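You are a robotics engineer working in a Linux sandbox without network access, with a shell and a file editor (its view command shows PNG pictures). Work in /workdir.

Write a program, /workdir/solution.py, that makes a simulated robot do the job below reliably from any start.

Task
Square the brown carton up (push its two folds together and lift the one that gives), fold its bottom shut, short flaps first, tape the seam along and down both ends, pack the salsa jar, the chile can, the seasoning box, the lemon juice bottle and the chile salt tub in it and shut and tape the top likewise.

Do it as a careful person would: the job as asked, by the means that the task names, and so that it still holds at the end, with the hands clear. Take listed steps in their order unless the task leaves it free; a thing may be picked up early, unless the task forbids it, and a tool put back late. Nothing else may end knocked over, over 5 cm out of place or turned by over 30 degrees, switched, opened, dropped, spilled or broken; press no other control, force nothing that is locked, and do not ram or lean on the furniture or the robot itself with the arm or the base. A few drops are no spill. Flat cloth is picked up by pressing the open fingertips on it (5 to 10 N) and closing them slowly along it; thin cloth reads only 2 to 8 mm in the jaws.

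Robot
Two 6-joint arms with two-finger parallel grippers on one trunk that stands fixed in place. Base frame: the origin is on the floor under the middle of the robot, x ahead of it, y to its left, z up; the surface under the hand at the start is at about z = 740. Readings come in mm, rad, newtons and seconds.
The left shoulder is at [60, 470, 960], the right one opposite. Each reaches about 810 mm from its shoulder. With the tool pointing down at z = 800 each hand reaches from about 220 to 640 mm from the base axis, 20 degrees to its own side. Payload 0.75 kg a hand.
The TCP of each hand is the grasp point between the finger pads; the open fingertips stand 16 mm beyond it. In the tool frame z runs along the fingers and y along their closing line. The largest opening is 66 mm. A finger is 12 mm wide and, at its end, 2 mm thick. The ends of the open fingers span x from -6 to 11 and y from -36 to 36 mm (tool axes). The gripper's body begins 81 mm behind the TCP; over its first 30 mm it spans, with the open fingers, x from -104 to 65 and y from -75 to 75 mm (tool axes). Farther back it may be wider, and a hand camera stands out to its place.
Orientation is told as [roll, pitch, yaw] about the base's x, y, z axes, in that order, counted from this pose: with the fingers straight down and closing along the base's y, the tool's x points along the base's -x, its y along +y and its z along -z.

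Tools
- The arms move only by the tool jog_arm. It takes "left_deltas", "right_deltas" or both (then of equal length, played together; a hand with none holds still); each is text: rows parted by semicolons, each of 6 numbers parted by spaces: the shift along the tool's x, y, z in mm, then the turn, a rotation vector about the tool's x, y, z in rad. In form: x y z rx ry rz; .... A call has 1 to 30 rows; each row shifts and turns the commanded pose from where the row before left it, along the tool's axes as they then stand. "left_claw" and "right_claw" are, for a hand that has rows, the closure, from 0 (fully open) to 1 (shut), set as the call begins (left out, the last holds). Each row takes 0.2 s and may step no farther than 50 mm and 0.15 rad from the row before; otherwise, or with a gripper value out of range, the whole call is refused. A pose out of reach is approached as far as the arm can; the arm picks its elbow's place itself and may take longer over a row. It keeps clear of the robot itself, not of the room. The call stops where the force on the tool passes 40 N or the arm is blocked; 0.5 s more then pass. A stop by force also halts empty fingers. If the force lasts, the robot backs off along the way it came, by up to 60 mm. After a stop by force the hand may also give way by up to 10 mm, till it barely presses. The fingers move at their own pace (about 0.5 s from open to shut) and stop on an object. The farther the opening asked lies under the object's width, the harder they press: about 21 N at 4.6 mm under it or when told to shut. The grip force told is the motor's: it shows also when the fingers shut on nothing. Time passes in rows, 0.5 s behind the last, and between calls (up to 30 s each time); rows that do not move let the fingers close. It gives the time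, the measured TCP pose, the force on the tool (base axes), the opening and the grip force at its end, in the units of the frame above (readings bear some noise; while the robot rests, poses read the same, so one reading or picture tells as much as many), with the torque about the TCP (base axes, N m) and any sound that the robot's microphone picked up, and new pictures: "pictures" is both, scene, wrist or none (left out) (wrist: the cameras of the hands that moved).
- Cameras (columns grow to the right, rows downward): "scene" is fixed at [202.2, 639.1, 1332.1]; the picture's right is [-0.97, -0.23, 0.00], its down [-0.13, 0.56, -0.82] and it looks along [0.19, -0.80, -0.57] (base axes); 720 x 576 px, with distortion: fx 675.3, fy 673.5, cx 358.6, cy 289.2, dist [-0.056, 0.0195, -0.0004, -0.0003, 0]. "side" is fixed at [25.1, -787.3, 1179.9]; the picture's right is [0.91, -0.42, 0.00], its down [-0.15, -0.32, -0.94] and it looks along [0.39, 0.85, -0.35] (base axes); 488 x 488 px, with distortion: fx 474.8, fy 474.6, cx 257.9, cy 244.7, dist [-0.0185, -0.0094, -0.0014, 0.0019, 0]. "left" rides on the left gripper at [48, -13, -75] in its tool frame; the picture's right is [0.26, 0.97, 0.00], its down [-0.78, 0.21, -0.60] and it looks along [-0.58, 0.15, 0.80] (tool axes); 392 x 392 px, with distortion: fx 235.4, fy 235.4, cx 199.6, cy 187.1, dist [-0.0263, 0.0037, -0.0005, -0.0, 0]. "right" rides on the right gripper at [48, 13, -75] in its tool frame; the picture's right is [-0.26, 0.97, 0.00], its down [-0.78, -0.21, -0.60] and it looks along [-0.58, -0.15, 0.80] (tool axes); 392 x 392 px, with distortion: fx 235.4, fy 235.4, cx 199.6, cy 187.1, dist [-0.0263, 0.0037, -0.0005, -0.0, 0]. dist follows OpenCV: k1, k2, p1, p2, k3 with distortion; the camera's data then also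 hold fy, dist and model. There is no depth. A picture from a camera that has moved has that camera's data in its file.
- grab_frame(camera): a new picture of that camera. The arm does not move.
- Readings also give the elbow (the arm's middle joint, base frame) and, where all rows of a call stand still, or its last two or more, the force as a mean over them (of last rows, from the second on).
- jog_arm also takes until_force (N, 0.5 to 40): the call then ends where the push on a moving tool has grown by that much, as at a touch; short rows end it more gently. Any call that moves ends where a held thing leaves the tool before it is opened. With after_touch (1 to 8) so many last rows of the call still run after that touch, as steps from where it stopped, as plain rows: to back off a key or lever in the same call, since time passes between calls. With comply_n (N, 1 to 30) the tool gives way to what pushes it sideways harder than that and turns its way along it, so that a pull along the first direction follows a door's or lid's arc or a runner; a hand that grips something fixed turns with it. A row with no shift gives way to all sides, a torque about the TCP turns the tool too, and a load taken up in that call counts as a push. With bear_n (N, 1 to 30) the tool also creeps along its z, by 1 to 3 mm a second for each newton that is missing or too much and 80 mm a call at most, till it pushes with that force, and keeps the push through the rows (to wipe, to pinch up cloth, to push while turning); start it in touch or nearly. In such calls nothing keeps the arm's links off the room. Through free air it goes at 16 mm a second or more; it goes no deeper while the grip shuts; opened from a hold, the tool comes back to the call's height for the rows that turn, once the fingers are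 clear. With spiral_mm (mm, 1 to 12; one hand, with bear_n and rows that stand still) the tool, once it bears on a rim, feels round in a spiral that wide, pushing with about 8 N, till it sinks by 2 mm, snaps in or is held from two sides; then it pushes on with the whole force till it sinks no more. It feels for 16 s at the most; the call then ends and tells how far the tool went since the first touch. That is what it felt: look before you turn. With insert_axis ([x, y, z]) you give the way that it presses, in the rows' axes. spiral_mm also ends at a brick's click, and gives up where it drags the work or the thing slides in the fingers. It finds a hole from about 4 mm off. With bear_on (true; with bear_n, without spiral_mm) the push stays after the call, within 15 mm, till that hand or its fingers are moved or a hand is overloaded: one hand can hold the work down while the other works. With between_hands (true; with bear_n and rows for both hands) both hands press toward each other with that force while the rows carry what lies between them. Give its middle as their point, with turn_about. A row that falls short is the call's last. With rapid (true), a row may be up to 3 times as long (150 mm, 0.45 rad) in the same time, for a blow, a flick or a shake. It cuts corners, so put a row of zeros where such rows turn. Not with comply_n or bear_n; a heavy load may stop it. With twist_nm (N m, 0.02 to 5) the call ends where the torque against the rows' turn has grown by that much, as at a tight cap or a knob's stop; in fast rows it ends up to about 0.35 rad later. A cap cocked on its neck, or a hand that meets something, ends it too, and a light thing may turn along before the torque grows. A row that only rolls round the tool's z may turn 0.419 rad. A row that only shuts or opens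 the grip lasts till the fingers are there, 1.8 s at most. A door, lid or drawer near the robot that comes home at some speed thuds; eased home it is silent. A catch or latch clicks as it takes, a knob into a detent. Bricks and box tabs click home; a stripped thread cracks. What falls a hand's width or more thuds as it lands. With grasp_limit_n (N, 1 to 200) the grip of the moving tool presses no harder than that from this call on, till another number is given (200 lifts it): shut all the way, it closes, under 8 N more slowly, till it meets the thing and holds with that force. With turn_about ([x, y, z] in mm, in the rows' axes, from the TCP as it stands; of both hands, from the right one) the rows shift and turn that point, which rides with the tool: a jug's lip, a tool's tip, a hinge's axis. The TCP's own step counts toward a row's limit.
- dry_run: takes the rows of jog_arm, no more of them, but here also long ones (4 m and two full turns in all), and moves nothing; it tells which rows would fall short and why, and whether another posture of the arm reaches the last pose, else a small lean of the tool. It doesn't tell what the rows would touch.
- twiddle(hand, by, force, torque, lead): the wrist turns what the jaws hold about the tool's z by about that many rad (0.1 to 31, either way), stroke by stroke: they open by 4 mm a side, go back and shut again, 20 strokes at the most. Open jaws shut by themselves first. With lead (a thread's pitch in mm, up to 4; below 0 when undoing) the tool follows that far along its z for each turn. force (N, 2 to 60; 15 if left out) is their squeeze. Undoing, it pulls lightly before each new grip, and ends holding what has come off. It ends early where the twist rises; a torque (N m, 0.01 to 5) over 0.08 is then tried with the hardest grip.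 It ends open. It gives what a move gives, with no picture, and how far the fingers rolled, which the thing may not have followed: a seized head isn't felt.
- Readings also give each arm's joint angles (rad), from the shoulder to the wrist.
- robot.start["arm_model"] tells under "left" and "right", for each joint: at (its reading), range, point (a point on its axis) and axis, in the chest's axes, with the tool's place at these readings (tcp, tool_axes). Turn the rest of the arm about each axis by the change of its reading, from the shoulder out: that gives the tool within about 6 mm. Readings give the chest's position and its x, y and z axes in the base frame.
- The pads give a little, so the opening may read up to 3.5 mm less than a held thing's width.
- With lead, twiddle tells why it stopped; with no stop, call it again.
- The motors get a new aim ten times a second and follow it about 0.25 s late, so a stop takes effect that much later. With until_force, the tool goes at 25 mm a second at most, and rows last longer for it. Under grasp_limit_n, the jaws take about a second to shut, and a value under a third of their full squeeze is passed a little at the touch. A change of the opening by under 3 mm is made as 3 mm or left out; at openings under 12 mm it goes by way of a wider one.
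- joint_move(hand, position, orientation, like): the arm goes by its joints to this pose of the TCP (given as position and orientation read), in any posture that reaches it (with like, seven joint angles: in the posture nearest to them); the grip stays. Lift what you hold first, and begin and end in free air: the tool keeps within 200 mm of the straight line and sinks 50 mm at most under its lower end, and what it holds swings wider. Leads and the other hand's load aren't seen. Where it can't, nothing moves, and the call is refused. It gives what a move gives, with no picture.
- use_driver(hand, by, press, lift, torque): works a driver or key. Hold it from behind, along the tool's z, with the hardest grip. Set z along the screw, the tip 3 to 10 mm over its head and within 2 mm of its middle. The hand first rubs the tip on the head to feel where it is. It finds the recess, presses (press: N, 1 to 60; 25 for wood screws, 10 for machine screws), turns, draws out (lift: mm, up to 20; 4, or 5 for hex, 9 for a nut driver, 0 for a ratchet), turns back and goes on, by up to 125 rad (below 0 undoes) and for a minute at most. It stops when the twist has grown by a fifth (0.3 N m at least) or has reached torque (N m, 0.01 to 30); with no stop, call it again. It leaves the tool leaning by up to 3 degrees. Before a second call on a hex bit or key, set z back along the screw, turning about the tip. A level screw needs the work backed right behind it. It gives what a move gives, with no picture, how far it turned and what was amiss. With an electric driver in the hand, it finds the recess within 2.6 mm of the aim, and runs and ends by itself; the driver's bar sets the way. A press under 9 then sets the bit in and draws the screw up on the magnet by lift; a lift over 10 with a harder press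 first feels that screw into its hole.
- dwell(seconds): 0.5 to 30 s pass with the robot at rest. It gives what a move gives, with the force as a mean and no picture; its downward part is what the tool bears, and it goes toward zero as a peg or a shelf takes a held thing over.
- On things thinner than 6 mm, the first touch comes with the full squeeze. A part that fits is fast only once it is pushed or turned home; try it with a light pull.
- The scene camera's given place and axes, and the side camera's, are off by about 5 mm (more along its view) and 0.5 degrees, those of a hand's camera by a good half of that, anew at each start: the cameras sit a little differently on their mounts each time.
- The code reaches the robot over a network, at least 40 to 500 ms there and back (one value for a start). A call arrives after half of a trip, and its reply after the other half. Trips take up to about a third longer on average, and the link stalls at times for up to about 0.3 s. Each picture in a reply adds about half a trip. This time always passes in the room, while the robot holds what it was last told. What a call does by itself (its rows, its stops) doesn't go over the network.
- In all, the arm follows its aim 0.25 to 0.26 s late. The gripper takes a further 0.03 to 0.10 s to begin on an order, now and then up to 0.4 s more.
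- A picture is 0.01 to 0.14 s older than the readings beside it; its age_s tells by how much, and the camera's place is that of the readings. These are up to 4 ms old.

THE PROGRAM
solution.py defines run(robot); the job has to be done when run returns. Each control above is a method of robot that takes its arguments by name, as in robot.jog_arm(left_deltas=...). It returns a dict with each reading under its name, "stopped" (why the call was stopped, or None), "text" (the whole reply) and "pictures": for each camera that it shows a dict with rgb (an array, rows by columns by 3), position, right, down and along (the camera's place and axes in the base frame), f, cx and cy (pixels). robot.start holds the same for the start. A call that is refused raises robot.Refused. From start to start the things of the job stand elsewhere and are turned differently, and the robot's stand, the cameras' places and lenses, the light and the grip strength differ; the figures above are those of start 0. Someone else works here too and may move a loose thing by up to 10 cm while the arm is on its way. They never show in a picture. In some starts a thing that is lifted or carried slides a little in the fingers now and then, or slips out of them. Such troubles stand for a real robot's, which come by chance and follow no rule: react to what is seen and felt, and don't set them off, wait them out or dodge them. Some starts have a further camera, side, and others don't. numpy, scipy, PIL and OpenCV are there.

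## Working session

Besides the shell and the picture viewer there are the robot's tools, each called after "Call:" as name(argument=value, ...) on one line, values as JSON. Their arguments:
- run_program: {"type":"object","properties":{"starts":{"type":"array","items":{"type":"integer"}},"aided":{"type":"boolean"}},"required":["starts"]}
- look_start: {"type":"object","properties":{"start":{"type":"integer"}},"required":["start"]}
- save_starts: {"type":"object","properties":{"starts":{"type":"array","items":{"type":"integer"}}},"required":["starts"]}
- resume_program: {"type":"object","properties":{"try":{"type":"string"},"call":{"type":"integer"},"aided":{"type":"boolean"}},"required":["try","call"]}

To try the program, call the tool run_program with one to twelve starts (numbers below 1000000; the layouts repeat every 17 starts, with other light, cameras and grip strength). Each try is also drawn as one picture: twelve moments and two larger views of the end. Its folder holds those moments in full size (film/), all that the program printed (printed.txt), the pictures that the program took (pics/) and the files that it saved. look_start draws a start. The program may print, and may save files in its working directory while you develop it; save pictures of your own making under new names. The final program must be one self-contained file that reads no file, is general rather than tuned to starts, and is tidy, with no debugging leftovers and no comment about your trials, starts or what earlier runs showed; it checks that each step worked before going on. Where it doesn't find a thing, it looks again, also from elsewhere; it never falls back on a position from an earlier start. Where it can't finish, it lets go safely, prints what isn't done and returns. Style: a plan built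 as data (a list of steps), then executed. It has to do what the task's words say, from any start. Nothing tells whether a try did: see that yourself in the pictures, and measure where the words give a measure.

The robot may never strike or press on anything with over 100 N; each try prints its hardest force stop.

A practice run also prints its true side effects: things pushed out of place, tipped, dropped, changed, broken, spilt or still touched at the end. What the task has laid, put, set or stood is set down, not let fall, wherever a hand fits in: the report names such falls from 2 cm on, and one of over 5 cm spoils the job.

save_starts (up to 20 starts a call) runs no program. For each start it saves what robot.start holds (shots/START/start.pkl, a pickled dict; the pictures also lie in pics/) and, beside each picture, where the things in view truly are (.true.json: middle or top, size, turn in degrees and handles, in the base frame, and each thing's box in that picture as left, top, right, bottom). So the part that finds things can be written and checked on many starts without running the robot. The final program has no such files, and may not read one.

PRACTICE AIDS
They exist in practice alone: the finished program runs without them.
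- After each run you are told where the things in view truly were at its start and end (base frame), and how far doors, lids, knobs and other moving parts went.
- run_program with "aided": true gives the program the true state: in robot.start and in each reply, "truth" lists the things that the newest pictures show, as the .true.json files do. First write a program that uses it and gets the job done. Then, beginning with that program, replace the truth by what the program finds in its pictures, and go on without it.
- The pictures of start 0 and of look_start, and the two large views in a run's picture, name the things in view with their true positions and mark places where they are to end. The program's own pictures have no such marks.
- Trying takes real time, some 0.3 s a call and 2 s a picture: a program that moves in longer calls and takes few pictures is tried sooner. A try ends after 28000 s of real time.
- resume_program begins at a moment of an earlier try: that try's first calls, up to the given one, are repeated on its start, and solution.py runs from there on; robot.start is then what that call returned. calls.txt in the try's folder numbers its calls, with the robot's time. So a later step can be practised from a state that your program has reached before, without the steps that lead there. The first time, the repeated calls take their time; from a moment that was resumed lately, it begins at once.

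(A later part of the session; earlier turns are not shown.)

View /workdir/runs/131_start47/film.png

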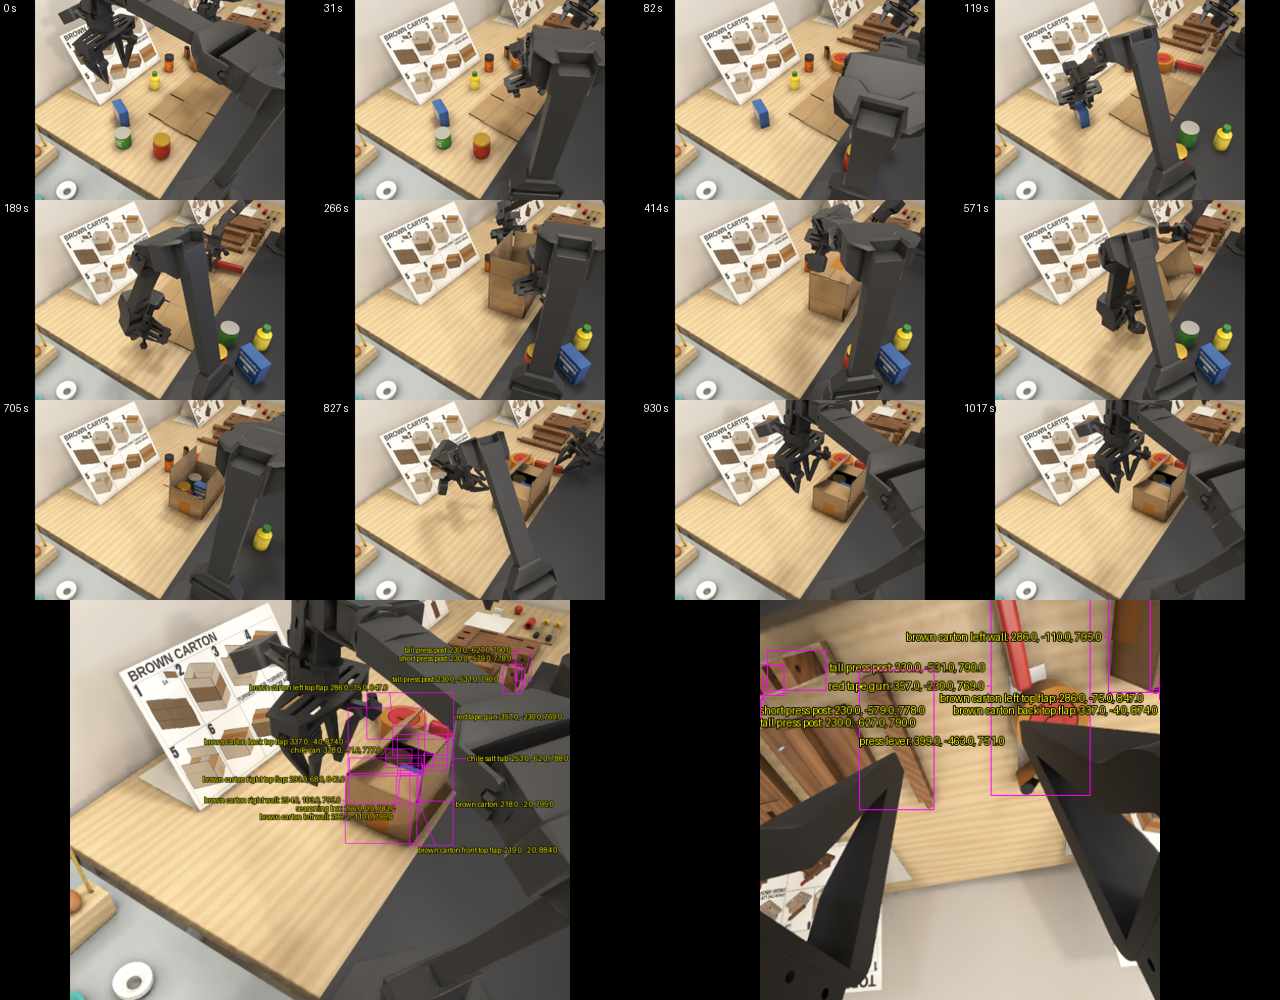

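```bash
cd /workdir; cat src/k_fold.py src/o_shut.py; ls runs/131_start49 runs/131_start47
```

```text
BENCH = np.array([312.0, 0.0, 0.0])


def standing(carton):
    """The middle of a standing carton, and the ways along its seam to the right and across it to the far side."""
    along = unit(level(carton.frame[:, 0]))
    along = along * -np.sign(along[1])
    return carton.middle, along, cross(UP, along)


def right_end(carton):
    """Which way along its own x a standing carton's right end lies."""
    return -np.sign(carton.frame[1, 0])


def upper_flap(carton, toward):
    """The name of the flap at the upper end of the wall that faces some way."""
    wall = WALLS[int(np.argmax(carton.plates()[1][:4, :, 2] @ toward))]
    return f"{wall} {'top' if carton.frame[2, 1] > 0 else 'bottom'}"


def upper_flaps(carton, way):
    return [upper_flap(carton, side * way) for side in (-1, 1)]


def stand_up(job):
    """Take the lying carton by its upper bottom flap and stand it on its top flaps."""
    rig, arm = job.rig, job.arms['right']
    for attempt in range(4):
        if job.carton.frame[2, 1] < -0.9:
            return
        _, along, far = front_wall(job.carton)
        pinch, walls = job.carton.plates()[0][2] - 93 * far, job.carton.angles['walls']
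        goal = Carton(np.array([305.0, -40.0, TABLE_Z + 123.5]), axes(AHEAD, x=heading(-90)), job.carton.angles)
        end = goal.plates()[0][2] + 93 * UP

        def frame(pitch, along):
            far = cross(UP, along)
            return axes(mix(mix(far, -UP, pitch), -along, 25), y=-mix(UP, far, pitch))

        first, last = frame(25, along), frame(90, heading(-90))
        lifted, top = pinch + 90 * far + 90 * UP, level(end) + 1025 * UP
        rig.travel({'left': rest_pose('left'), 'right': backed(tip_at(pinch, first), 62)}, claw={'right': 66}, within=3)
        rig.go({'right': tip_at(pinch, first)}, step=15)
        rig.claw({'right': 0}, rows=2)
        if arm.gap > 1.0:
            job.believe(goal)
            rig.go({'right': tip_at(lifted, first)}, {'right': tip_at(level(lifted + top) / 2 + 1025 * UP, frame(55, heading(-90)))},
                   {'right': tip_at(top, last)}, {'right': tip_at(end + 14 * UP, last)}, step=16, swing=0.08)
            rig.go({'right': tip_at(end - 2 * UP, last)}, step=5)
        rig.claw({'right': 50})
        rig.go({'right': backed(arm.target, 65)}, step=20)
        job.observe({'walls': (walls - 15, walls + 15)})
    raise Trouble('the carton could not be stood up')


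def straddling(carton, corner, style, off, rise=0.0):
    """Open fingertips on either side of an upright corner of the carton, so far off it."""
    lean, camera = style
    along, back = (unit(level(carton.frame[:, k])) for k in (0, 2))
    sides = corner[:, None] * [along, mix(along, back, carton.angles['walls'])]
    out, depth = unit(sides[0] + sides[1]), 27 * norm(sides[0] + sides[1]) / norm(sides[0] - sides[1])
    point = carton.middle + [LONG / 2, SHORT / 2] @ sides + (off + 8 - depth) * out + (24 + rise) * UP
    return tip_at(point, axes(mix(-UP, -out, lean), x=camera * out))


def cage(job, swing, walls, corners):
    """Cage the standing carton by two opposite corners and lead it to the bench, turning it and bending its walls.

    Tells whether its corners were in reach. A low carton that ends lengthwise is kept farther from the ledge.
    """
    rig, carton = job.rig, job.carton
    goal = BENCH + 16 * (carton.middle[2] < LEDGE_Z) * abs(heading(bearing(carton.frame[:, 0]) + swing)[0]) * AHEAD
    stages = [Carton(carton.middle + share * level(goal - carton.middle), about(2, rad(swing * share)) @ carton.frame,
                     {**carton.angles, 'walls': angle}) for share, angle in zip(np.linspace(0, 1, len(walls)), walls)]
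    first, last = stages[0], stages[-1]
    folded = min(carton.angles[flap] for flap in long_flaps(carton).values()) > 30

    def way(corner, style):
        return ([straddling(first, corner, style, 45, 45), straddling(first, corner, style, 14)]
                + [straddling(stage, corner, style, -4) for stage in stages]
                + [straddling(last, corner, style, 12, 8), straddling(last, corner, style, 45, 55)])

    def best_way(hand, corner):
        ways = [way(corner, style) for style in itertools.product((28, 40) if folded else (50, 60), (-1, 1))]
        rooms = [min(rig.workable(hand, poses, 54, ['carton']) or -100, 25) - rig.effort(hand, poses[0]) / 2
                 if rig.posture(hand, poses[0]) is not None else -100 for poses in ways]
        return max(rooms), ways[int(np.argmax(rooms))]

    choices = [(-100, None)]
    for corner in np.array(corners):
        leftward = np.mean([straddling(stage, corner, (0, 1), 0)[0][1] - stage.middle[1] for stage in stages])
        if leftward > 40:
            (left, lefts), (right, rights) = best_way('left', corner), best_way('right', -corner)
            choices.append((min(left, right) + leftward / 20, [dict(zip(HANDS, poses)) for poses in zip(lefts, rights)]))
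    room, stations = max(choices, key=lambda choice: choice[0])
    if room < -10:
        return False
    rig.travel(stations[0], claw=dict.fromkeys(HANDS, 54))
    rig.go(stations[1], step=14)
    rig.go(stations[2], *stations[2:-2], step=9)
    rig.go(*stations[-2:], step=16)
    job.believe(last)
    return True


def slide(job, swing):
    """Lead the standing carton to the bench and turn it by a swing, or by as much of it as the hands reach."""
    corners, walls = list(itertools.product((-1, 1), repeat=2)), [job.carton.angles['walls']] * 7
    require(any(cage(job, share * swing, walls, corners) for share in (1, 0.85, 0.6, 0.3, 0.15, 0)), 'the carton is out of reach')
    job.observe()


def true_up(job):
    """Squeeze the sharp corners of the standing carton together until it rests square."""
    for peak in (118, 126, 132, None):
        begin = job.carton.angles['walls']
        if begin > 84:
            return
        require(peak, 'the standing carton does not stay square')
        swing = wrap(-85 - bearing(job.carton.frame[:, 0]), 180)
        if abs(swing) > 20:
            slide(job, swing)
            swing = wrap(-85 - bearing(job.carton.frame[:, 0]), 180)
        walls = [begin, begin + 10, 100, 112, peak, peak, peak, 112, 100, 86]
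        require(cage(job, swing, walls, [(1, 1), (-1, -1)]), 'the sharp corners of the carton are out of reach')
        job.observe({'walls': (60, 104)})


def centre(job, end=None):
    """Bring the standing carton to the bench with its seam across, and with a given end or the nearest at the right."""
    end = end or right_end(job.carton)
    for attempt in range(8):
        swing = wrap(-90 - bearing(end * job.carton.frame[:, 0]))
        if np.abs((BENCH - job.carton.middle)[:2] / [22, 50]).max() < 1 and abs(swing) < 8:
            return
        slide(job, swing if abs(swing) < 110 else swing % 360 / 2 if abs(swing) > 150 else swing / 2)
    raise Trouble('the carton could not be slid into place')


def turn_round(job):
    """Turn the standing carton until the end that has no tape yet is at the right."""
    centre(job, -job.taped_end)


def tucking(carton, inward, height, lean, gap=66.0):
    """Both hands' inner fingertips, so far inside the short walls and so high over the short flaps' hinges."""
    middle, along, far = standing(carton)
    station = {}
    for hand, side in SIDE.items():
        frame = leaning(-side * along, lean, -far)
        point = middle + side * (105 - inward) * along + (49 + height) * UP
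        station[hand] = tip_at(point, frame, np.sign(frame[:, 1] @ along) * -side * (gap / 2 + 1))
    return station


def fold_short_flaps(job):
    """Push the short flaps into the empty carton and crease them against their walls, so that they stay shut."""
    rig = job.rig
    for attempt in range(3):
        true_up(job)
        centre(job)
        carton = job.carton
        flaps = upper_flaps(carton, standing(carton)[1])
        way = [(-25, 60, 35), (5, 56, 35), (25, 50, 32), (42, 33, 28), (48, 5, 25), (46, -15, 25), (42, -30, 25)]
        rig.travel(tucking(carton, -25, 105, 35), claw=dict.fromkeys(HANDS, 66), within=4)
        rig.go(*[tucking(carton, *point) for point in way], step=10)
        for *point, gap in ((31, -32, 25, 54), (20, -35, 25, 42), (7, -37, 21, 27)):
            rig.go(tucking(carton, *point, gap), step=6, claw=dict.fromkeys(HANDS, gap))
        rig.go(tucking(carton, 42, -30, 25), step=8, claw=dict.fromkeys(HANDS, 66))
        rig.go(tucking(carton, 46, 5, 25), tucking(carton, 46, 100, 25), step=14)
        job.believe(carton.set({'walls': 89.0, **dict.fromkeys(flaps, 90.0)}))
        job.observe({'walls': (66, 100), **dict.fromkeys(flaps, (0, 120))})
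        if min(job.carton.angles[flap] for flap in flaps) > 78:
            return
    raise Trouble('the short flaps do not stay down')


def on_long_flap(carton, hand, angle, radius, off=0.0):
    """A point on the long flap that a hand works on (the right one has the far flap), and the way along that flap."""
    middle, _, far = standing(carton)
    out = SIDE[hand] * far
    away = mix(UP, -out, angle)
    return middle + 53 * UP + 71.5 * out + radius * away + off * mix(out, UP, angle), away


def pinching(carton, hand, lean, angle, back=0.0):
    """A hand's grip on the corner of its long flap."""
    (point, away), side = on_long_flap(carton, hand, angle, 54), SIDE[hand] * standing(carton)[1]
    return backed(tip_at(point + 74 * side, axes(mix(-away, -side, lean), x=SIDE[hand] * away)), back)


def pinch_lean(job, hand, begin):
    """A lean of the grip on a long flap that keeps the wrist well bent while the flap is rolled."""
    for room, lean in itertools.product((0.25, 0.08), (55, 48, 62, 41, 69, 75)):
        way = [pinching(job.carton, hand, lean, *at) for at in ((begin, 65), (begin, 0), (27, 0), (54, 0), (27, 0), (27, 70))]
        if job.rig.workable(hand, way, room=room):
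            return lean
    raise Trouble('the long flaps are out of reach')


def long_flaps(carton):
    return dict(zip(HANDS, upper_flaps(carton, standing(carton)[2])))


def start_long_flaps(job):
    """Roll the long flaps inward by their corners, so that they keep a slant."""
    rig = job.rig
    for attempt in range(3):
        centre(job)
        carton, flaps = job.carton, long_flaps(job.carton)
        begin = {hand: min(carton.angles[flaps[hand]], 35) for hand in HANDS}
        leans = {hand: pinch_lean(job, hand, begin[hand]) for hand in HANDS}

        def grips(angle, share=1.0, back=0.0):
            return {hand: pinching(carton, hand, leans[hand], begin[hand] + (angle - begin[hand]) * share, back) for hand in HANDS}

        rig.travel(grips(0, 0, 65), claw=dict.fromkeys(HANDS, 50), within=3)
        rig.go(grips(0, 0), step=16)
        rig.claw(dict.fromkeys(HANDS, 0), rows=2)
        rig.go(grips(54, 0.35), grips(54, 0.7), grips(54), grips(54), grips(30), step=8, swing=0.08)
        rig.claw(dict.fromkeys(HANDS, 30))
        rig.go(grips(27, 1, 70), step=16)
        job.believe(carton.set(dict.fromkeys(flaps.values(), 25.0)))
        job.observe(dict.fromkeys(flaps.values(), (-12, 60)))
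        if min(job.carton.angles[flap] for flap in flaps.values()) > 16:
            return
    raise Trouble('the long flaps could not be started')


def creasing(carton, hand, angle, off=7.0):
    """A hand's shut fingertips on the outside of its long flap."""
    _, along, far = standing(carton)
    point = on_long_flap(carton, hand, angle, 55, off)[0] + 8 * SIDE[hand] * along
    return tip_at(point, leaning(-SIDE[hand] * along, 41, -far))


def fold_long_flaps(job):
    """Press both long flaps down, so that they stay half shut; if the near one stands upright, the far one goes first."""
    rig = job.rig
    for attempt in range(3):
        centre(job)
        carton, flaps, far = job.carton, long_flaps(job.carton), standing(job.carton)[2]
        begin = {hand: carton.angles[flaps[hand]] for hand in HANDS}
        rig.travel({hand: raised(creasing(carton, hand, begin[hand], 20), 40.0) for hand in HANDS}, claw=dict.fromkeys(HANDS, 0), within=2.5)
        rig.go(*[{hand: creasing(carton, hand, begin[hand], off) for hand in HANDS} for off in (20, 7)], step=12)
        lead = 0 if begin['left'] > 15 else 101
        for angle in (-30, -10, 20, 42, 60, 76, 91)[0 if lead else 3:]:
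            angles = {'left': max(angle, begin['left']), 'right': np.clip(angle + lead, begin['right'], 91)}
            rig.go({hand: creasing(carton, hand, angles[hand]) for hand in HANDS}, step=5,
                   push={hand: -9.0 * (angles[hand] > 15) * mix(SIDE[hand] * far, UP, angles[hand]) for hand in HANDS})
        rig.shift({hand: 75 * UP + 35 * SIDE[hand] * far for hand in HANDS}, step=14)
        job.believe(carton.set(dict.fromkeys(flaps.values(), 50.0)))
        job.observe(dict.fromkeys(flaps.values(), (0, 85)))
        if min(job.carton.angles[flap] for flap in flaps.values()) > 40:
            return
    raise Trouble('the long flaps do not stay folded')


def holding(carton, at, height, across=0.0):
    """The left hand's open fingertips on either side of the seam."""
    middle, along, far = standing(carton)
    return tip_at(middle + at * along + across * far + (56 + height) * UP, leaning(along, 35, along))


def hold_shut(job):
    """Press both long flaps down with the left hand, which stays there."""
    rig, carton = job.rig, job.carton
    rig.travel({'left': holding(carton, -72, 75)}, claw={'left': 66}, within=2.5)
    rig.go({'left': holding(carton, -72, 30)}, step=12)
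    rig.go({'left': holding(carton, -72, 4)}, step=6, push={'left': -16.0 * UP})
    shorts = {flap: max(carton.angles[flap], 91.0) for flap in upper_flaps(carton, standing(carton)[1])}
    job.believe(carton.set({**shorts, **dict.fromkeys(long_flaps(carton).values(), 90.0)}))
def fold_short_top_flaps(job):
    """Fold the spread short flaps in, down to the groceries; they spring half way back."""
    rig = job.rig
    for attempt in range(3):
        centre(job)
        carton = job.carton
        flaps = upper_flaps(carton, standing(carton)[1])
        way = [(-78, 28), (-45, 34), (-15, 53), (25, 50), (42, 33), (50, 8), (50, -3), (50, -3), (50, 8), (40, 100)]
        rig.travel(tucking(carton, -85, 75, 32, 0), claw=dict.fromkeys(HANDS, 0), within=4)
        rig.go(*[tucking(carton, *point, 32, 0) for point in way], step=11)
        job.believe(carton.set(dict.fromkeys(flaps, 38.0)))
        job.observe(dict.fromkeys(flaps, (-50, 90)))
        if min(job.carton.angles[flap] for flap in flaps) > 22:
            return
    raise Trouble('the short top flaps do not stay folded')


def forking(carton, inward, height, across, roll, gap=66.0, finger=-1):
    """Both hands astride the far long flap, the outer finger rolled up by so many degrees over the inner one.

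    The inner (-1) or outer (1) fingertips lie so far inside the short walls, over their hinges and inside the far wall.
    """
    middle, along, far = standing(carton)
    station = {}
    for hand, side in SIDE.items():
        flat = leaning(-side * along, 55, UP)
        frame = axes(flat[:, 2], x=mix(flat[:, 0], -far, roll))
        point = middle + side * (105 - inward) * along + (49 + height) * UP + (70 - across) * far
        station[hand] = tip_at(point, frame, finger * (gap / 2 + 1) * np.sign(frame[:, 1] @ far))
    return station


def fork_far_flap(job):
    """Hold each short flap down with one finger while the other finger folds the far long flap over it."""
    rig = job.rig
    for attempt in range(3):
        centre(job)
        carton, flaps = job.carton, long_flaps(job.carton)
        shorts, far = upper_flaps(carton, standing(carton)[1]), standing(carton)[2]
        rig.travel(forking(carton, 5, 82, 51, 8), claw=dict.fromkeys(HANDS, 66), within=2.5)
        rig.go(forking(carton, 20, 42, 51, 8), forking(carton, 30, 22, 51, 8), step=12)
        for roll, gap in ((12, 66), (38, 66), (58, 66), (63, 55), (66, 45), (67, 35)):
            rig.go(forking(carton, 34, 1, 52, roll, gap), step=7, claw=dict.fromkeys(HANDS, gap), push=dict.fromkeys(HANDS, -7.0 * UP))
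        for angle, roll, gap in ((58, 48, 45), (61, 30, 55), (70, 12, 55), (81, 8, 55), (90, 5, 55), (90, 5, 55)):
            rig.go(forking(carton, 50, 7 + 47 * np.cos(rad(angle)), 47 * np.sin(rad(angle)), roll, gap, 1), step=7,
                   claw=dict.fromkeys(HANDS, gap), push=dict.fromkeys(HANDS, -6.0 * mix(far, UP, angle)))
        rig.go(forking(carton, 45, 48, 30, 5, 55, 1), forking(carton, 20, 105, 20, 5, 55, 1), step=12)
        job.believe(carton.set({**dict.fromkeys(shorts, 86.0), flaps['right']: 44.0}))
        job.observe({**dict.fromkeys(shorts, (30, 92)), **dict.fromkeys(flaps.values(), (-12, 70))})
        if job.carton.angles[flaps['right']] > 33:
            return
    raise Trouble('the far top flap could not be folded over the short ones')
runs/131_start47:
calls.txt
film
film.png
pics
printed.txt
solution.py

runs/131_start49:
pics
printed.txt
solution.py
```

```bash
cd /workdir && cat src/f_rig.py src/h_job.py
```

```text
class Arm:
    """One arm: where it truly is, and what it must be told to get somewhere in spite of sag and friction."""
    STIFFNESS = np.array([100.0, 240.0, 300.0, 70.0, 125.0, 30.0])

    def __init__(self, hand, linkage, calibration, start):
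        self.hand, self.linkage, self.calibration = hand, linkage, calibration
        self.lag = np.array([[0, 2.3], [-15, 10], [-7, 8], [0, 4], [0, 4], [0, 3.5]]) / 1000
        self.doubt = np.tile(np.diag([6e-3, 2e-3]) ** 2, (6, 1, 1))
        self.way, self.push, self.adrift = np.zeros(6), np.zeros(3), False
        self.carry([])
        self.note(start)
        self.aim, self.told = self.read, self.read + self.lag[:, 0]

    def note(self, reply):
        self.read = np.array(reply[f'{self.hand}_joint angles'])[Linkage.JOINTS]
        self.gap, self.grip = reply[f'{self.hand}_finger_gap'], reply[f'{self.hand}_gripper_force']
        self.force = np.array(reply.get(f'{self.hand}_mean force', reply[f'{self.hand}_wrist_force']))

    def carry(self, blocks, point=(0.0, 0.0, 0.0)):
        """Note what the hand holds, as blocks in the tool's axes, and the point that it presses with."""
        self.cargo, self.load, self.point = blocks, [block.skin(15) for block in blocks], np.array(point)

    @property
    def joints(self):
        return self.read + self.calibration.zero(self.hand)

    @property
    def goal(self):
        """The true joint angles that the arm was last sent to."""
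        return self.aim + self.calibration.zero(self.hand)

    @property
    def pose(self):
        return self.linkage.pose(self.joints)

    @property
    def target(self):
        return self.linkage.pose(self.goal)

    def tip(self, side=0.0):
        place, frame = self.pose
        return place + frame @ [0.0, side, 16.0]

    def steady(self):
        """What the arm must be told to stay at its aim in free air."""
        return self.aim + self.lag[:, 0] + self.lag[:, 1] * self.way

    def row(self, q, push, limit):
        """The row that sends the arm to true joint angles, where it presses with a force; with no angles it stands still."""
        if q is None:
            return '0 0 0 0 0 0'
        aim = q - self.calibration.zero(self.hand)
        self.way = np.clip(self.way + (aim - self.aim) / 0.0015, -1, 1)
        self.aim, self.push = aim, push
        told = self.steady()
        if push.any():
            told = told + self.linkage.jacobian(q, self.point).T @ push / 1000 / self.STIFFNESS
        before = self.linkage.pose(self.told)
        for share in (1.0, 0.9, 0.8, 0.6, 0.4, 0.2):
            reached = self.told + share * (told - self.told)
            after = self.linkage.pose(reached)
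            row = np.r_[(after[0] - before[0]) @ before[1], turn_of(before[1].T @ after[1])]
            if norm(row[:3]) < 49.5 * limit and norm(row[3:]) < 0.149 * limit:
                break
        self.told = reached
        return ' '.join(f'{value:.5f}' for value in row)

    def learn(self):
        """Improve sag and friction from where the arm came to rest in free air."""
        for j in range(6):
            use = np.array([1.0, self.way[j]])
            self.doubt[j] += np.diag([3e-3, 2e-4]) ** 2
            gain = self.doubt[j] @ use / (use @ self.doubt[j] @ use + 1e-3 ** 2)
            self.lag[j] += gain * (self.told[j] - self.read[j] - use @ self.lag[j])
            self.doubt[j] -= np.outer(gain, use @ self.doubt[j])
        self.lag[:, 1] = np.clip(self.lag[:, 1], 0.001, 0.016)

    def halt(self, slack):
        """Note that the arm has stopped on its way; it is slack if the robot has taken its place for what it was told."""
        self.aim, self.push, self.adrift = self.read, np.zeros(3), True
        self.told = self.read if slack else self.steady()
        self.doubt[:, 0, 0] += 6e-3 ** 2

    def blocks(self, q=None, laden=True):
        """The arm, the hand and what it holds as blocks."""
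        elbow, wrist, place, frame = self.linkage.links(self.joints if q is None else q)
        parts = PALM[self.hand] + [Block((0, side * (self.gap / 2 + 12), -27), (18, 12, 43)) for side in (-1, 1)]
        limbs = [Block((a + b) / 2, (38, 38, norm(b - a) / 2 + 20), axes(b - a, x=UP + 0.01 * AHEAD), 25)
                 for a, b in ((self.linkage.shoulder, elbow), (elbow, wrist))]
        return limbs + [part.moved(place, frame) for part in parts + self.cargo * laden]

    def points(self, q, gap):
        """Points all over the hand and on what it carries."""
        place, frame = self.linkage.pose(q)
        return place + np.vstack([hand_points(self.hand, gap)] + self.load) @ frame.T


class Rig:
    """Both arms and the cameras. Poses are true ones, in the base frame; a station maps hands to poses."""

    def __init__(self, robot):
        self.robot = robot
        linkages = {hand: Linkage(hand, robot.start) for hand in HANDS}
        self.calibration = Calibration(linkages)
        self.arms = {hand: Arm(hand, linkages[hand], self.calibration, robot.start) for hand in HANDS}
        self.fixed_cameras = [camera for camera in ('scene', 'side') if camera in robot.start['pictures']]
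        self.things = {'ledge': [LEDGE], 'table': [Block((400, 0, TABLE_Z - 50), (900, 900, 50))],
                       'shoulders': [Block(one.shoulder - 60 * UP, (48, 48, 115), rounding=48) for one in linkages.values()]}
        self.casts = {camera: np.zeros(2) for camera in Calibration.SLOTS}

    def note(self, reply):
        for arm in self.arms.values():
            arm.note(reply)
        return reply

    def picture(self, camera):
        """A new picture, with what the arms cover marked."""
        reply = self.robot.grab_frame(camera=camera)
        own = self.arms.get(camera)
        picture = Picture(camera, reply['pictures'][camera], own.read if own else None, self.casts[camera])
        pose = self.calibration.camera(picture)
        for arm in self.arms.values():
            if arm is own:
                place, frame = arm.pose
                for side in (-1, 1):
                    picture.hide(place + finger_points(arm.gap, side) @ frame.T, pose, 8)
            else:
                for block in arm.blocks(laden=False):
                    picture.hide(block.corners(), pose, 4)
        return picture

    def play(self, paths, claw=None, push=None, **options):
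        """Run the arms through lists of true joint angles."""
        count = max(len(path) for path in paths.values())
        before = {hand: self.arms[hand].push for hand in paths}
        for first in range(0, count, 30):
            call = dict(options)
            for hand, path in paths.items():
                last = np.array((push or {}).get(hand, np.zeros(3)), float)
                call[f'{hand}_deltas'] = '; '.join(
                    self.arms[hand].row(path[min(k, len(path) - 1)], last + (before[hand] - last) * max(1 - (k + 1) / min(count, 4), 0),
                                        3 if options.get('rapid') else 1) for k in range(first, min(first + 30, count)))
                if hand in (claw or {}):
                    call[f'{hand}_claw'] = float(np.clip(1 - claw[hand] / 66, 0, 1))
            reply = self.note(self.robot.jog_arm(**call))
            stopped = reply['stopped']
            short = re.search(r'hand out of reach.*?row (\d+).*?short by ([\d.]+) mm', reply['text'])
            if stopped or short:
                for hand in paths:
                    self.arms[hand].halt(slack=bool(stopped))
                require(not stopped or 'until_force' in options, f'the arm was stopped: {stopped}')
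                require(stopped or (count - first - int(short[1]) < 3 and float(short[2]) < 12), 'a hand fell short of a pose')
                return

    def anchor(self, hand):
        """Rows only ever shift the robot's aim; this move by the joints sets it, so that it is known."""
        arm = self.arms[hand]
        told = arm.steady()
        place, frame = arm.linkage.pose(told)
        angles = Rotation.from_matrix(frame @ TOOL_AT_REST).as_euler('xyz')
        with contextlib.suppress(self.robot.Refused):
            self.note(self.robot.joint_move(hand=hand, position=place.tolist(), orientation=angles.tolist(),
                                            like=np.insert(told, 2, 0.0).tolist()))
            arm.told, arm.adrift = told, False

    def joint_path(self, hand, poses, q=None):
        """The joint angles along poses, or None if the arm cannot follow them."""
        linkage, path = self.arms[hand].linkage, [self.arms[hand].goal if q is None else q]
        for pose in poses:
            q = linkage.nearest(pose, path[-1])
            if q is None or linkage.room(q - self.calibration.zero(hand)) < 0.02 or np.abs(q - path[-1]).max() > 0.6:
                return None
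            path.append(q)
        return path[1:]

    def go(self, *stations, step=30.0, swing=0.1, **options):
        """Move in straight lines through stations. `claw` maps hands to openings, `push` to forces."""
        poses = {hand: [self.arms[hand].target] for hand in stations[0]}
        for station in stations:
            count = max(len(line(poses[hand][-1], station[hand], step, swing)) for hand in poses)
            for hand, way in poses.items():
                way += line(way[-1], station[hand], count=count)
        paths = {hand: self.joint_path(hand, way[1:]) for hand, way in poses.items()}
        require(all(paths.values()), 'a pose is out of reach')
        return self.play(paths, **options)

    def shift(self, shifts, **options):
        return self.go({hand: raised(self.arms[hand].target, by) for hand, by in shifts.items()}, **options)

    def claw(self, openings, rows=1, **options):
        """Work the fingers in rows that stand still, which last till the fingers are there."""
        return self.play(dict.fromkeys(openings, [None] * rows), claw=openings, **options)

    def settle(self, *hands, within=1.8, tries=2):
        """In free air, correct what sag and friction have left."""
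        for attempt in range(tries + 1):
            astray = []
            for hand in hands:
                arm = self.arms[hand]
                arm.learn()
                if norm(arm.pose[0] - arm.target[0]) > within and attempt < tries:
                    missing = arm.aim - arm.read
                    arm.way = np.where(np.abs(missing) > 0.0012, np.sign(missing), arm.way)
                    astray.append(hand)
            hands = astray
            if not hands:
                return
            self.play({hand: [self.arms[hand].goal] for hand in hands})

    def clearance(self, hand, path, gap, blocks):
        """The least distance between a hand and some blocks along a path."""
        return least_distance(np.vstack([self.arms[hand].points(q, gap) for q in path]), blocks)

    def obstacles(self, *but):
        return [block for name, blocks in self.things.items() if name not in but for block in blocks]

    def posture(self, hand, pose, room=0.08):
        """True joint angles for a pose with some room to the limits, or None."""
        linkage = self.arms[hand].linkage
        q = linkage.posture(pose)
        return q if q is not None and linkage.room(q - self.calibration.zero(hand)) > room else None

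    def workable(self, hand, poses, gap=66.0, but=None, room=0.08):
        """How well a hand can run through poses: its least clearance (mm, up to 100), or None if it cannot."""
        q = self.posture(hand, poses[0], room)
        way = [step for a, b in zip(poses, poses[1:]) for step in line(a, b, 25, 0.12)]
        path = None if q is None else self.joint_path(hand, poses[:1] + way, q)
        if path is None or min(self.arms[hand].linkage.room(q - self.calibration.zero(hand)) for q in path) < room:
            return None
        return 100.0 if but is None else self.clearance(hand, path, gap, self.obstacles(*but))

    def effort(self, hand, pose, start=None):
        """About how many seconds a hand takes to get to a pose."""
        q = self.arms[hand].linkage.posture(pose)
        return float(np.abs((q - (self.arms[hand].goal if start is None else start)) * [2, 2, 2, 1, 1, 1]).max())

    def sweep(self, hand, postures, pace):
        """Joint angles that run evenly from posture to posture."""
        linkage, path = self.arms[hand].linkage, []
        for a, b in zip(postures, postures[1:]):
            poses = [linkage.pose(a + (b - a) * k / 6) for k in range(7)]
            need = max(max(norm(q[0] - p[0]) / 34, norm(turn_of(p[1].T @ q[1])) / 0.115) for p, q in zip(poses, poses[1:]))
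            count = int(np.ceil(max(6 * need, np.abs(b - a).max() / 0.13, 0.1) / pace))
            path += [a + (b - a) * k / count for k in range(1, count + 1)]
        return path

    def route(self, hand, pose, gap, pace, things):
        """A way to a pose that keeps clear of some things: the direct one, else a longer one, else the freest one slowly."""
        arm = self.arms[hand]
        first, last = arm.goal, self.posture(hand, pose, 0.03)
        require(last is not None, 'a pose is out of reach')

        def rooms(begin, path):
            points = np.vstack([arm.points(q, arm.gap) for q in begin] + [arm.points(q, gap) for q in path])
            return np.array([least_distance(points, blocks, 32.0) for blocks in things])

        ends = rooms([first], [last])
        margins = np.minimum(np.minimum(0.7 * ends - 1, ends - 4), 20)
        home, ups, tried = self.posture(hand, rest_pose(hand)), [], []
        for end in (arm.target, pose):
            back, *rise = (self.posture(hand, via) for via in (backed(end, 70), *(raised(end, by) for by in (50, 110, 180))))
            rise = [q for q in rise if q is not None]
            ups.append([[], rise] + [[q] for q in (*rise, back) if q is not None])
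        plans = [[first] + a + middle + b[::-1] + [last] for a in ups[0] for b in ups[1] for middle in ([], [home])]
        for plan in sorted(plans, key=lambda qs: sum(np.abs((b - a) * [3, 3, 3, 1, 1, 1]).max() + 0.1 for a, b in zip(qs, qs[1:]))):
            path = self.sweep(hand, plan, 1.0)
            room = rooms(path[:5], path)
            if (room >= margins).all():
                return self.sweep(hand, plan, pace)
            if (room >= np.minimum(margins, 5)).all():
                tried.append((room[room < margins].min(), plan))
        require(tried, f'no free way for the {hand} hand')
        return self.sweep(hand, max(tried, key=lambda one: one[0])[1], min(pace, 0.8))

    def travel(self, station, claw=None, pace=1.9, within=None):
        """Move through free air to a station, round whatever is known to be in the way."""
        gaps = {hand: (claw or {}).get(hand, self.arms[hand].gap) for hand in station}
        things = [*self.things.values()] + [self.arms[hand].blocks() for hand in HANDS if hand not in station]
        paths = {hand: self.route(hand, pose, gaps[hand], pace, things) for hand, pose in station.items()}
        if len(paths) == 2:
            pairs = [[paths[hand][min(k, len(paths[hand]) - 1)] for hand in HANDS] for k in range(max(map(len, paths.values())))]
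            apart = [self.clearance('left', [a], gaps['left'], self.arms['right'].blocks(b)) for a, b in pairs]
            if min(apart) < min(30, apart[0] - 2, apart[-1] - 2):
                outer = max(HANDS, key=lambda hand: -SIDE[hand] * self.arms[hand].pose[0][1])
                self.travel({outer: rest_pose(outer)}, None, pace)
                for hand in (OTHER[outer], outer):
                    self.travel({hand: station[hand]}, claw, pace, within)
                return
        rest = int(pace > 1)
        self.play({hand: path + path[-1:] * rest for hand, path in paths.items()}, claw, **({'rapid': True} if rest else {}))
        for hand in station:
            if self.arms[hand].adrift:
                self.anchor(hand)
        self.settle(*station, within=within or 0, tries=2 if within else 0)


def rest_pose(hand):
    """Where a hand waits, clear of the work."""
    return np.array([270.0, -SIDE[hand] * 330.0, 1060.0]), axes(-UP, x=-AHEAD)


def view_pose(hand, place, at, side):
    """The tool's pose at a place whose camera, on the given side of the hand, sees a point clear of the fingers."""
    seat, sight = np.array([48.0, 13.0 * SIDE[hand], -75.0]), axes([-0.31, -0.08 * SIDE[hand], 0.95], x=AHEAD)
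    place, frame = np.array(place, float), np.zeros((3, 3))
    for _ in range(3):
        frame = axes(at - place - frame @ seat, x=side) @ sight.T
    return place, frame
class Job:
    """What is known of the things on the table, and the rig that works on them."""

    def __init__(self, robot):
        self.rig = Rig(robot)
        self.arms = self.rig.arms
        self.carton, self.gun, self.groceries = None, tape_gun(), {thing.name: thing for thing in groceries()}
        self.pictures, self.site, self.gun_home = [], None, None
        self.taped_end, self.strip_unchecked = 0, False

    def views(self, pictures):
        return [(picture, self.rig.calibration.camera(picture)) for picture in pictures]

    def look(self, station):
        """Pictures by the hands of a station."""
        self.rig.travel(station, claw={hand: 66 for hand in station})
        return [self.rig.picture(hand) for hand in station]

    def rest(self, *hands):
        self.rig.travel({hand: rest_pose(hand) for hand in hands or HANDS})

    def note(self, thing):
        self.rig.things[thing.name] = thing.blocks()

    def believe(self, carton):
        self.carton = carton
        self.rig.things['carton'] = carton.blocks()

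    def accept(self, fit):
        """Believe a fit of the carton if it is good; tells whether it is."""
        good = fit.score() > 0.42 and fit.counts.sum() > 60
        if good:
            self.believe(fit.carton)
        return good

    def viewpoint(self, hand, at, distance=290.0, azimuths=(60, 90, 120), elevations=(55, 68), sides=range(0, 360, 45)):
        """A pose near the present one from which a hand's camera sees a point; azimuths count toward its side.

        The sides tell where on the hand the camera is; at 180 the picture stands upright.
        """
        rig, found = self.rig, []
        for azimuth, elevation, side in itertools.product(azimuths, elevations, sides):
            pose = view_pose(hand, at + distance * mix(heading(-SIDE[hand] * azimuth), UP, elevation), at, heading(side - SIDE[hand] * azimuth))
            if rig.posture(hand, pose, 0.15) is not None:
                found.append((rig.effort(hand, pose), pose))
        for _, pose in sorted(found, key=lambda one: one[0]):
            if rig.workable(hand, [pose], but=()) > 30:
                return pose
        raise Trouble(f'the {hand} hand cannot get a view')

    def locate(self, pictures, angles, reach, guess=None):
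        """The fit of the carton to pictures; `angles` gives the range of each angle that is not known."""
        views, carton = self.views(pictures), guess or self.carton
        if reach > 40:
            carton = search(views, carton, reach, 56, 8.0)[0]
        for attempt in range(2):
            if attempt == 0 and reach:
                carton = search(views, carton, min(reach, 24), 10, 4.0)[0]
            for name, (low, high) in angles.items():
                carton = scan(views, carton, name, np.arange(low, high + 1, 3.0 if name == 'walls' else 4.0))
            fit = Fit(self.rig.calibration, pictures, carton, {'x': 10, 'y': 10, 'yaw': 4, **dict.fromkeys(angles, 6)}).refine()
            carton = fit.carton
            if not angles:
                break
        return fit

    def observe(self, angles=None, hands=HANDS, reach=24, distances=(290, 350), **where):
        """Look at the carton with the hands' cameras and bring what is believed of it up to date."""
        angles, pictures = angles or {}, []
        for distance, reach in zip(distances, (reach, 130)):
            pictures += self.look({hand: self.viewpoint(hand, self.carton.middle, distance, **where) for hand in hands})
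            pictures += [self.rig.picture(camera) for camera in self.rig.fixed_cameras if reach > 40]
            fit = self.locate(pictures, angles, reach)
            if self.accept(fit):
                return fit
        raise Trouble('the carton is not where it should be')

    def floor_under(self, place):
        """The height of what a thing would rest on at a place."""
        along, up, across = np.abs((level(place) + self.carton.middle[2] * UP - self.carton.middle) @ self.carton.frame)
        if place[0] < LEDGE.middle[0] + LEDGE.half[0] + 8:
            return LEDGE_Z
        if self.carton.angles['walls'] < 20 and along < 175 and up < 120:
            return TABLE_Z + 10
        return FLOOR_Z if self.carton.frame[2, 1] > 0.5 and along < LONG / 2 and across < SHORT / 2 else TABLE_Z

    def likeliest(self, shapes, pictures, floors, taken, enough):
        """Of the shapes that a thing may have, the one that fits some pictures best, or None."""
        found = [(shape.score * shape.shown ** 0.7, shape, shape.foot, shape.yaw) for shape in shapes for floor in floors
                 if shape.find(self.views(pictures), floor, taken=taken, enough=enough)
                 and abs(self.floor_under(shape.foot) - floor) < 20]
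        if not found:
            return None
        _, shape, shape.foot, shape.yaw = max(found, key=lambda one: one[0])
        return shape

    def sights(self, at, *azimuths, elevations=(55, 68)):
        """Pictures of a place by the nearer hand, one from each of some sides that it can get to."""
        hand, pictures = 'left' if at[1] > -20 else 'right', []
        self.rest(OTHER[hand])
        for azimuth in azimuths:
            with contextlib.suppress(Trouble):
                pictures += self.look({hand: self.viewpoint(hand, at, 290, (azimuth - 30, azimuth, azimuth + 30), elevations)})
        return pictures

    def seek(self, shapes, near=None):
        """Look for a thing from ever more places, and then closely; returns which of some shapes it has."""
        name = shapes[0].name
        taken = [block for other in [self.gun, *self.groceries.values()] if other.name != name
                 for block in self.rig.things.get(other.name, [])]
        spots = [(430, 200), (560, 200), (280, 280), (100, 260), (430, -150), (560, -150), (300, -330), (100, -260), self.carton.middle[:2]]
        for at in ([] if near is None else [near]) + [np.array([*spot, self.floor_under([*spot, 0])]) for spot in spots]:
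            pictures = self.sights(at, 90) + [self.rig.picture(camera) for camera in self.rig.fixed_cameras]
            shape = self.likeliest(shapes, pictures, (TABLE_Z, LEDGE_Z), taken, 0.25)
            if shape:
                foot, floor = shape.foot, self.floor_under(shape.foot)
                inside = floor == FLOOR_Z
                pictures = self.sights(foot + 30 * UP, 40, 140, elevations=(72, 82) if inside else (50, 62))
                shape = self.likeliest(shapes, pictures, [floor], taken, 0.3 if inside else 0.4)
                if shape and norm(shape.foot - foot) < 200:
                    for other in shapes:
                        self.rig.things.pop(other.name, None)
                    self.note(shape)
                    return shape
                taken.append(Block(foot, (20, 20, 50)))
        raise Trouble(f'the {name} was not found')


def mirrored(hand, place, at, side):
    """A view that is given for the left hand, for either hand."""
    flip = np.array([1, -SIDE[hand], 1])
    return view_pose(hand, place * flip, np.array([*at, TABLE_Z]) * flip, heading(side) * flip)


def balance_colours(job):
    """Take each camera's colour cast from how it shows the flat carton."""
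    points = job.carton.middle + Block((0, 0, 0), (150, 100, 5)).skin(20) @ job.carton.frame.T
    for camera, cast in job.rig.casts.items():
        tones = [np.empty((0, 3))]
        for picture, pose in job.views(picture for picture in job.pictures if picture.camera == camera):
            pixels, depth = picture.project(points, pose)
            tones.append(picture.sample(picture.tones, pixels[None])[0][picture.shows(pixels, depth)])
        if len(np.vstack(tones)) > 60:
            cast[:] = np.clip(np.median(np.vstack(tones), axis=0)[1:] - [0.24, 0.38], -0.08, 0.08)


def find_flat_carton(job, pictures):
    """The best fit of the flat carton to pictures whose cameras may be some degrees off."""
    guesses = [search([view], flat_carton((350, -60), -90), (130, 200), 48, 8.0) for view in job.views(pictures)]
    guesses.sort(key=lambda guess: -sum(score for other, score in guesses + [guess] if norm(other.middle - guess[0].middle) < 45))
    fits = []
    for guess, _ in guesses[:3]:
        fits.append(Fit(job.rig.calibration, job.pictures, guess, {'x': 25, 'y': 25, 'yaw': 5}).from_afar())
        if fits[-1].score() > 0.5:
            break
    return max(fits, key=Fit.score)


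def survey(job):
    """Look over the table, find the flat carton, and learn from its edges what the readings are off by."""
    rig = job.rig
    rig.things['unknown'] = [Block((450, 0, TABLE_Z), (300, 500, 90)), Block((700, 0, 900), (90, 500, 200))]
    for hand in HANDS:
        rig.anchor(hand)
    job.pictures = job.look({hand: mirrored(hand, (330, 300, 1040), (540, 170), 0) for hand in HANDS})
    over = job.look({hand: mirrored(hand, (250, 170, 1090), (420, 40), 0) for hand in HANDS})
    over += job.look({hand: mirrored(hand, (230, 360, 1070), (370, at), 0) for hand, at in (('left', 200), ('right', 290))})
    fixed = [rig.picture(camera) for camera in rig.fixed_cameras]
    job.pictures += over + fixed
    fit = find_flat_carton(job, over[:2] + fixed)
    require(fit.score() > 0.35, 'the flat carton was not found')
    middle = fit.carton.middle
    for hand in HANDS[::-1]:
        flip = np.array([1, -SIDE[hand], 1])
        for place, side in (((30, 90, 170), 45), ((-90, 90, 170), 0), ((-90, 100, 160), 135), ((30, 90, 160), 225), ((-90, 260, 240), 270)):
            pose = view_pose(hand, np.maximum(middle, (310, -np.inf, 0)) + place * flip, middle, heading(side) * flip)
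            if (rig.workable(hand, [pose], but=(), room=0.12) or 0) > 20:
                with contextlib.suppress(Trouble):
                    job.pictures += job.look({hand: pose})
    fit = Fit(rig.calibration, job.pictures, fit.carton, {'x': 25, 'y': 25, 'yaw': 5}).from_afar()
    require(fit.score() > 0.45, 'the edges of the flat carton do not fit')
    fit.keep()
    job.believe(fit.carton)
    balance_colours(job)


def find_things(job):
    """Find the tape gun and the groceries."""
    views, taken = job.views(job.pictures), []
    for thing in [job.gun, *job.groceries.values()]:
        if not thing.find(views[:8] if thing is job.gun else views, taken=taken):
            job.seek([thing])
        job.note(thing)
        taken += thing.blocks()
    behind = max(thing.foot[0] for thing in job.groceries.values())
    job.rig.things['unknown'] = [Block((behind + 150, 0, 960), (70, 500, 130)), Block((behind + 130, 0, 800), (70, 500, 60))]
    roll = job.gun.blocks()[1].middle
    job.site = np.array([302.0, np.clip(roll[1] + 410, 112, 140), TABLE_Z])
    job.gun_home, job.pictures = (job.gun.foot, job.gun.yaw), []
```

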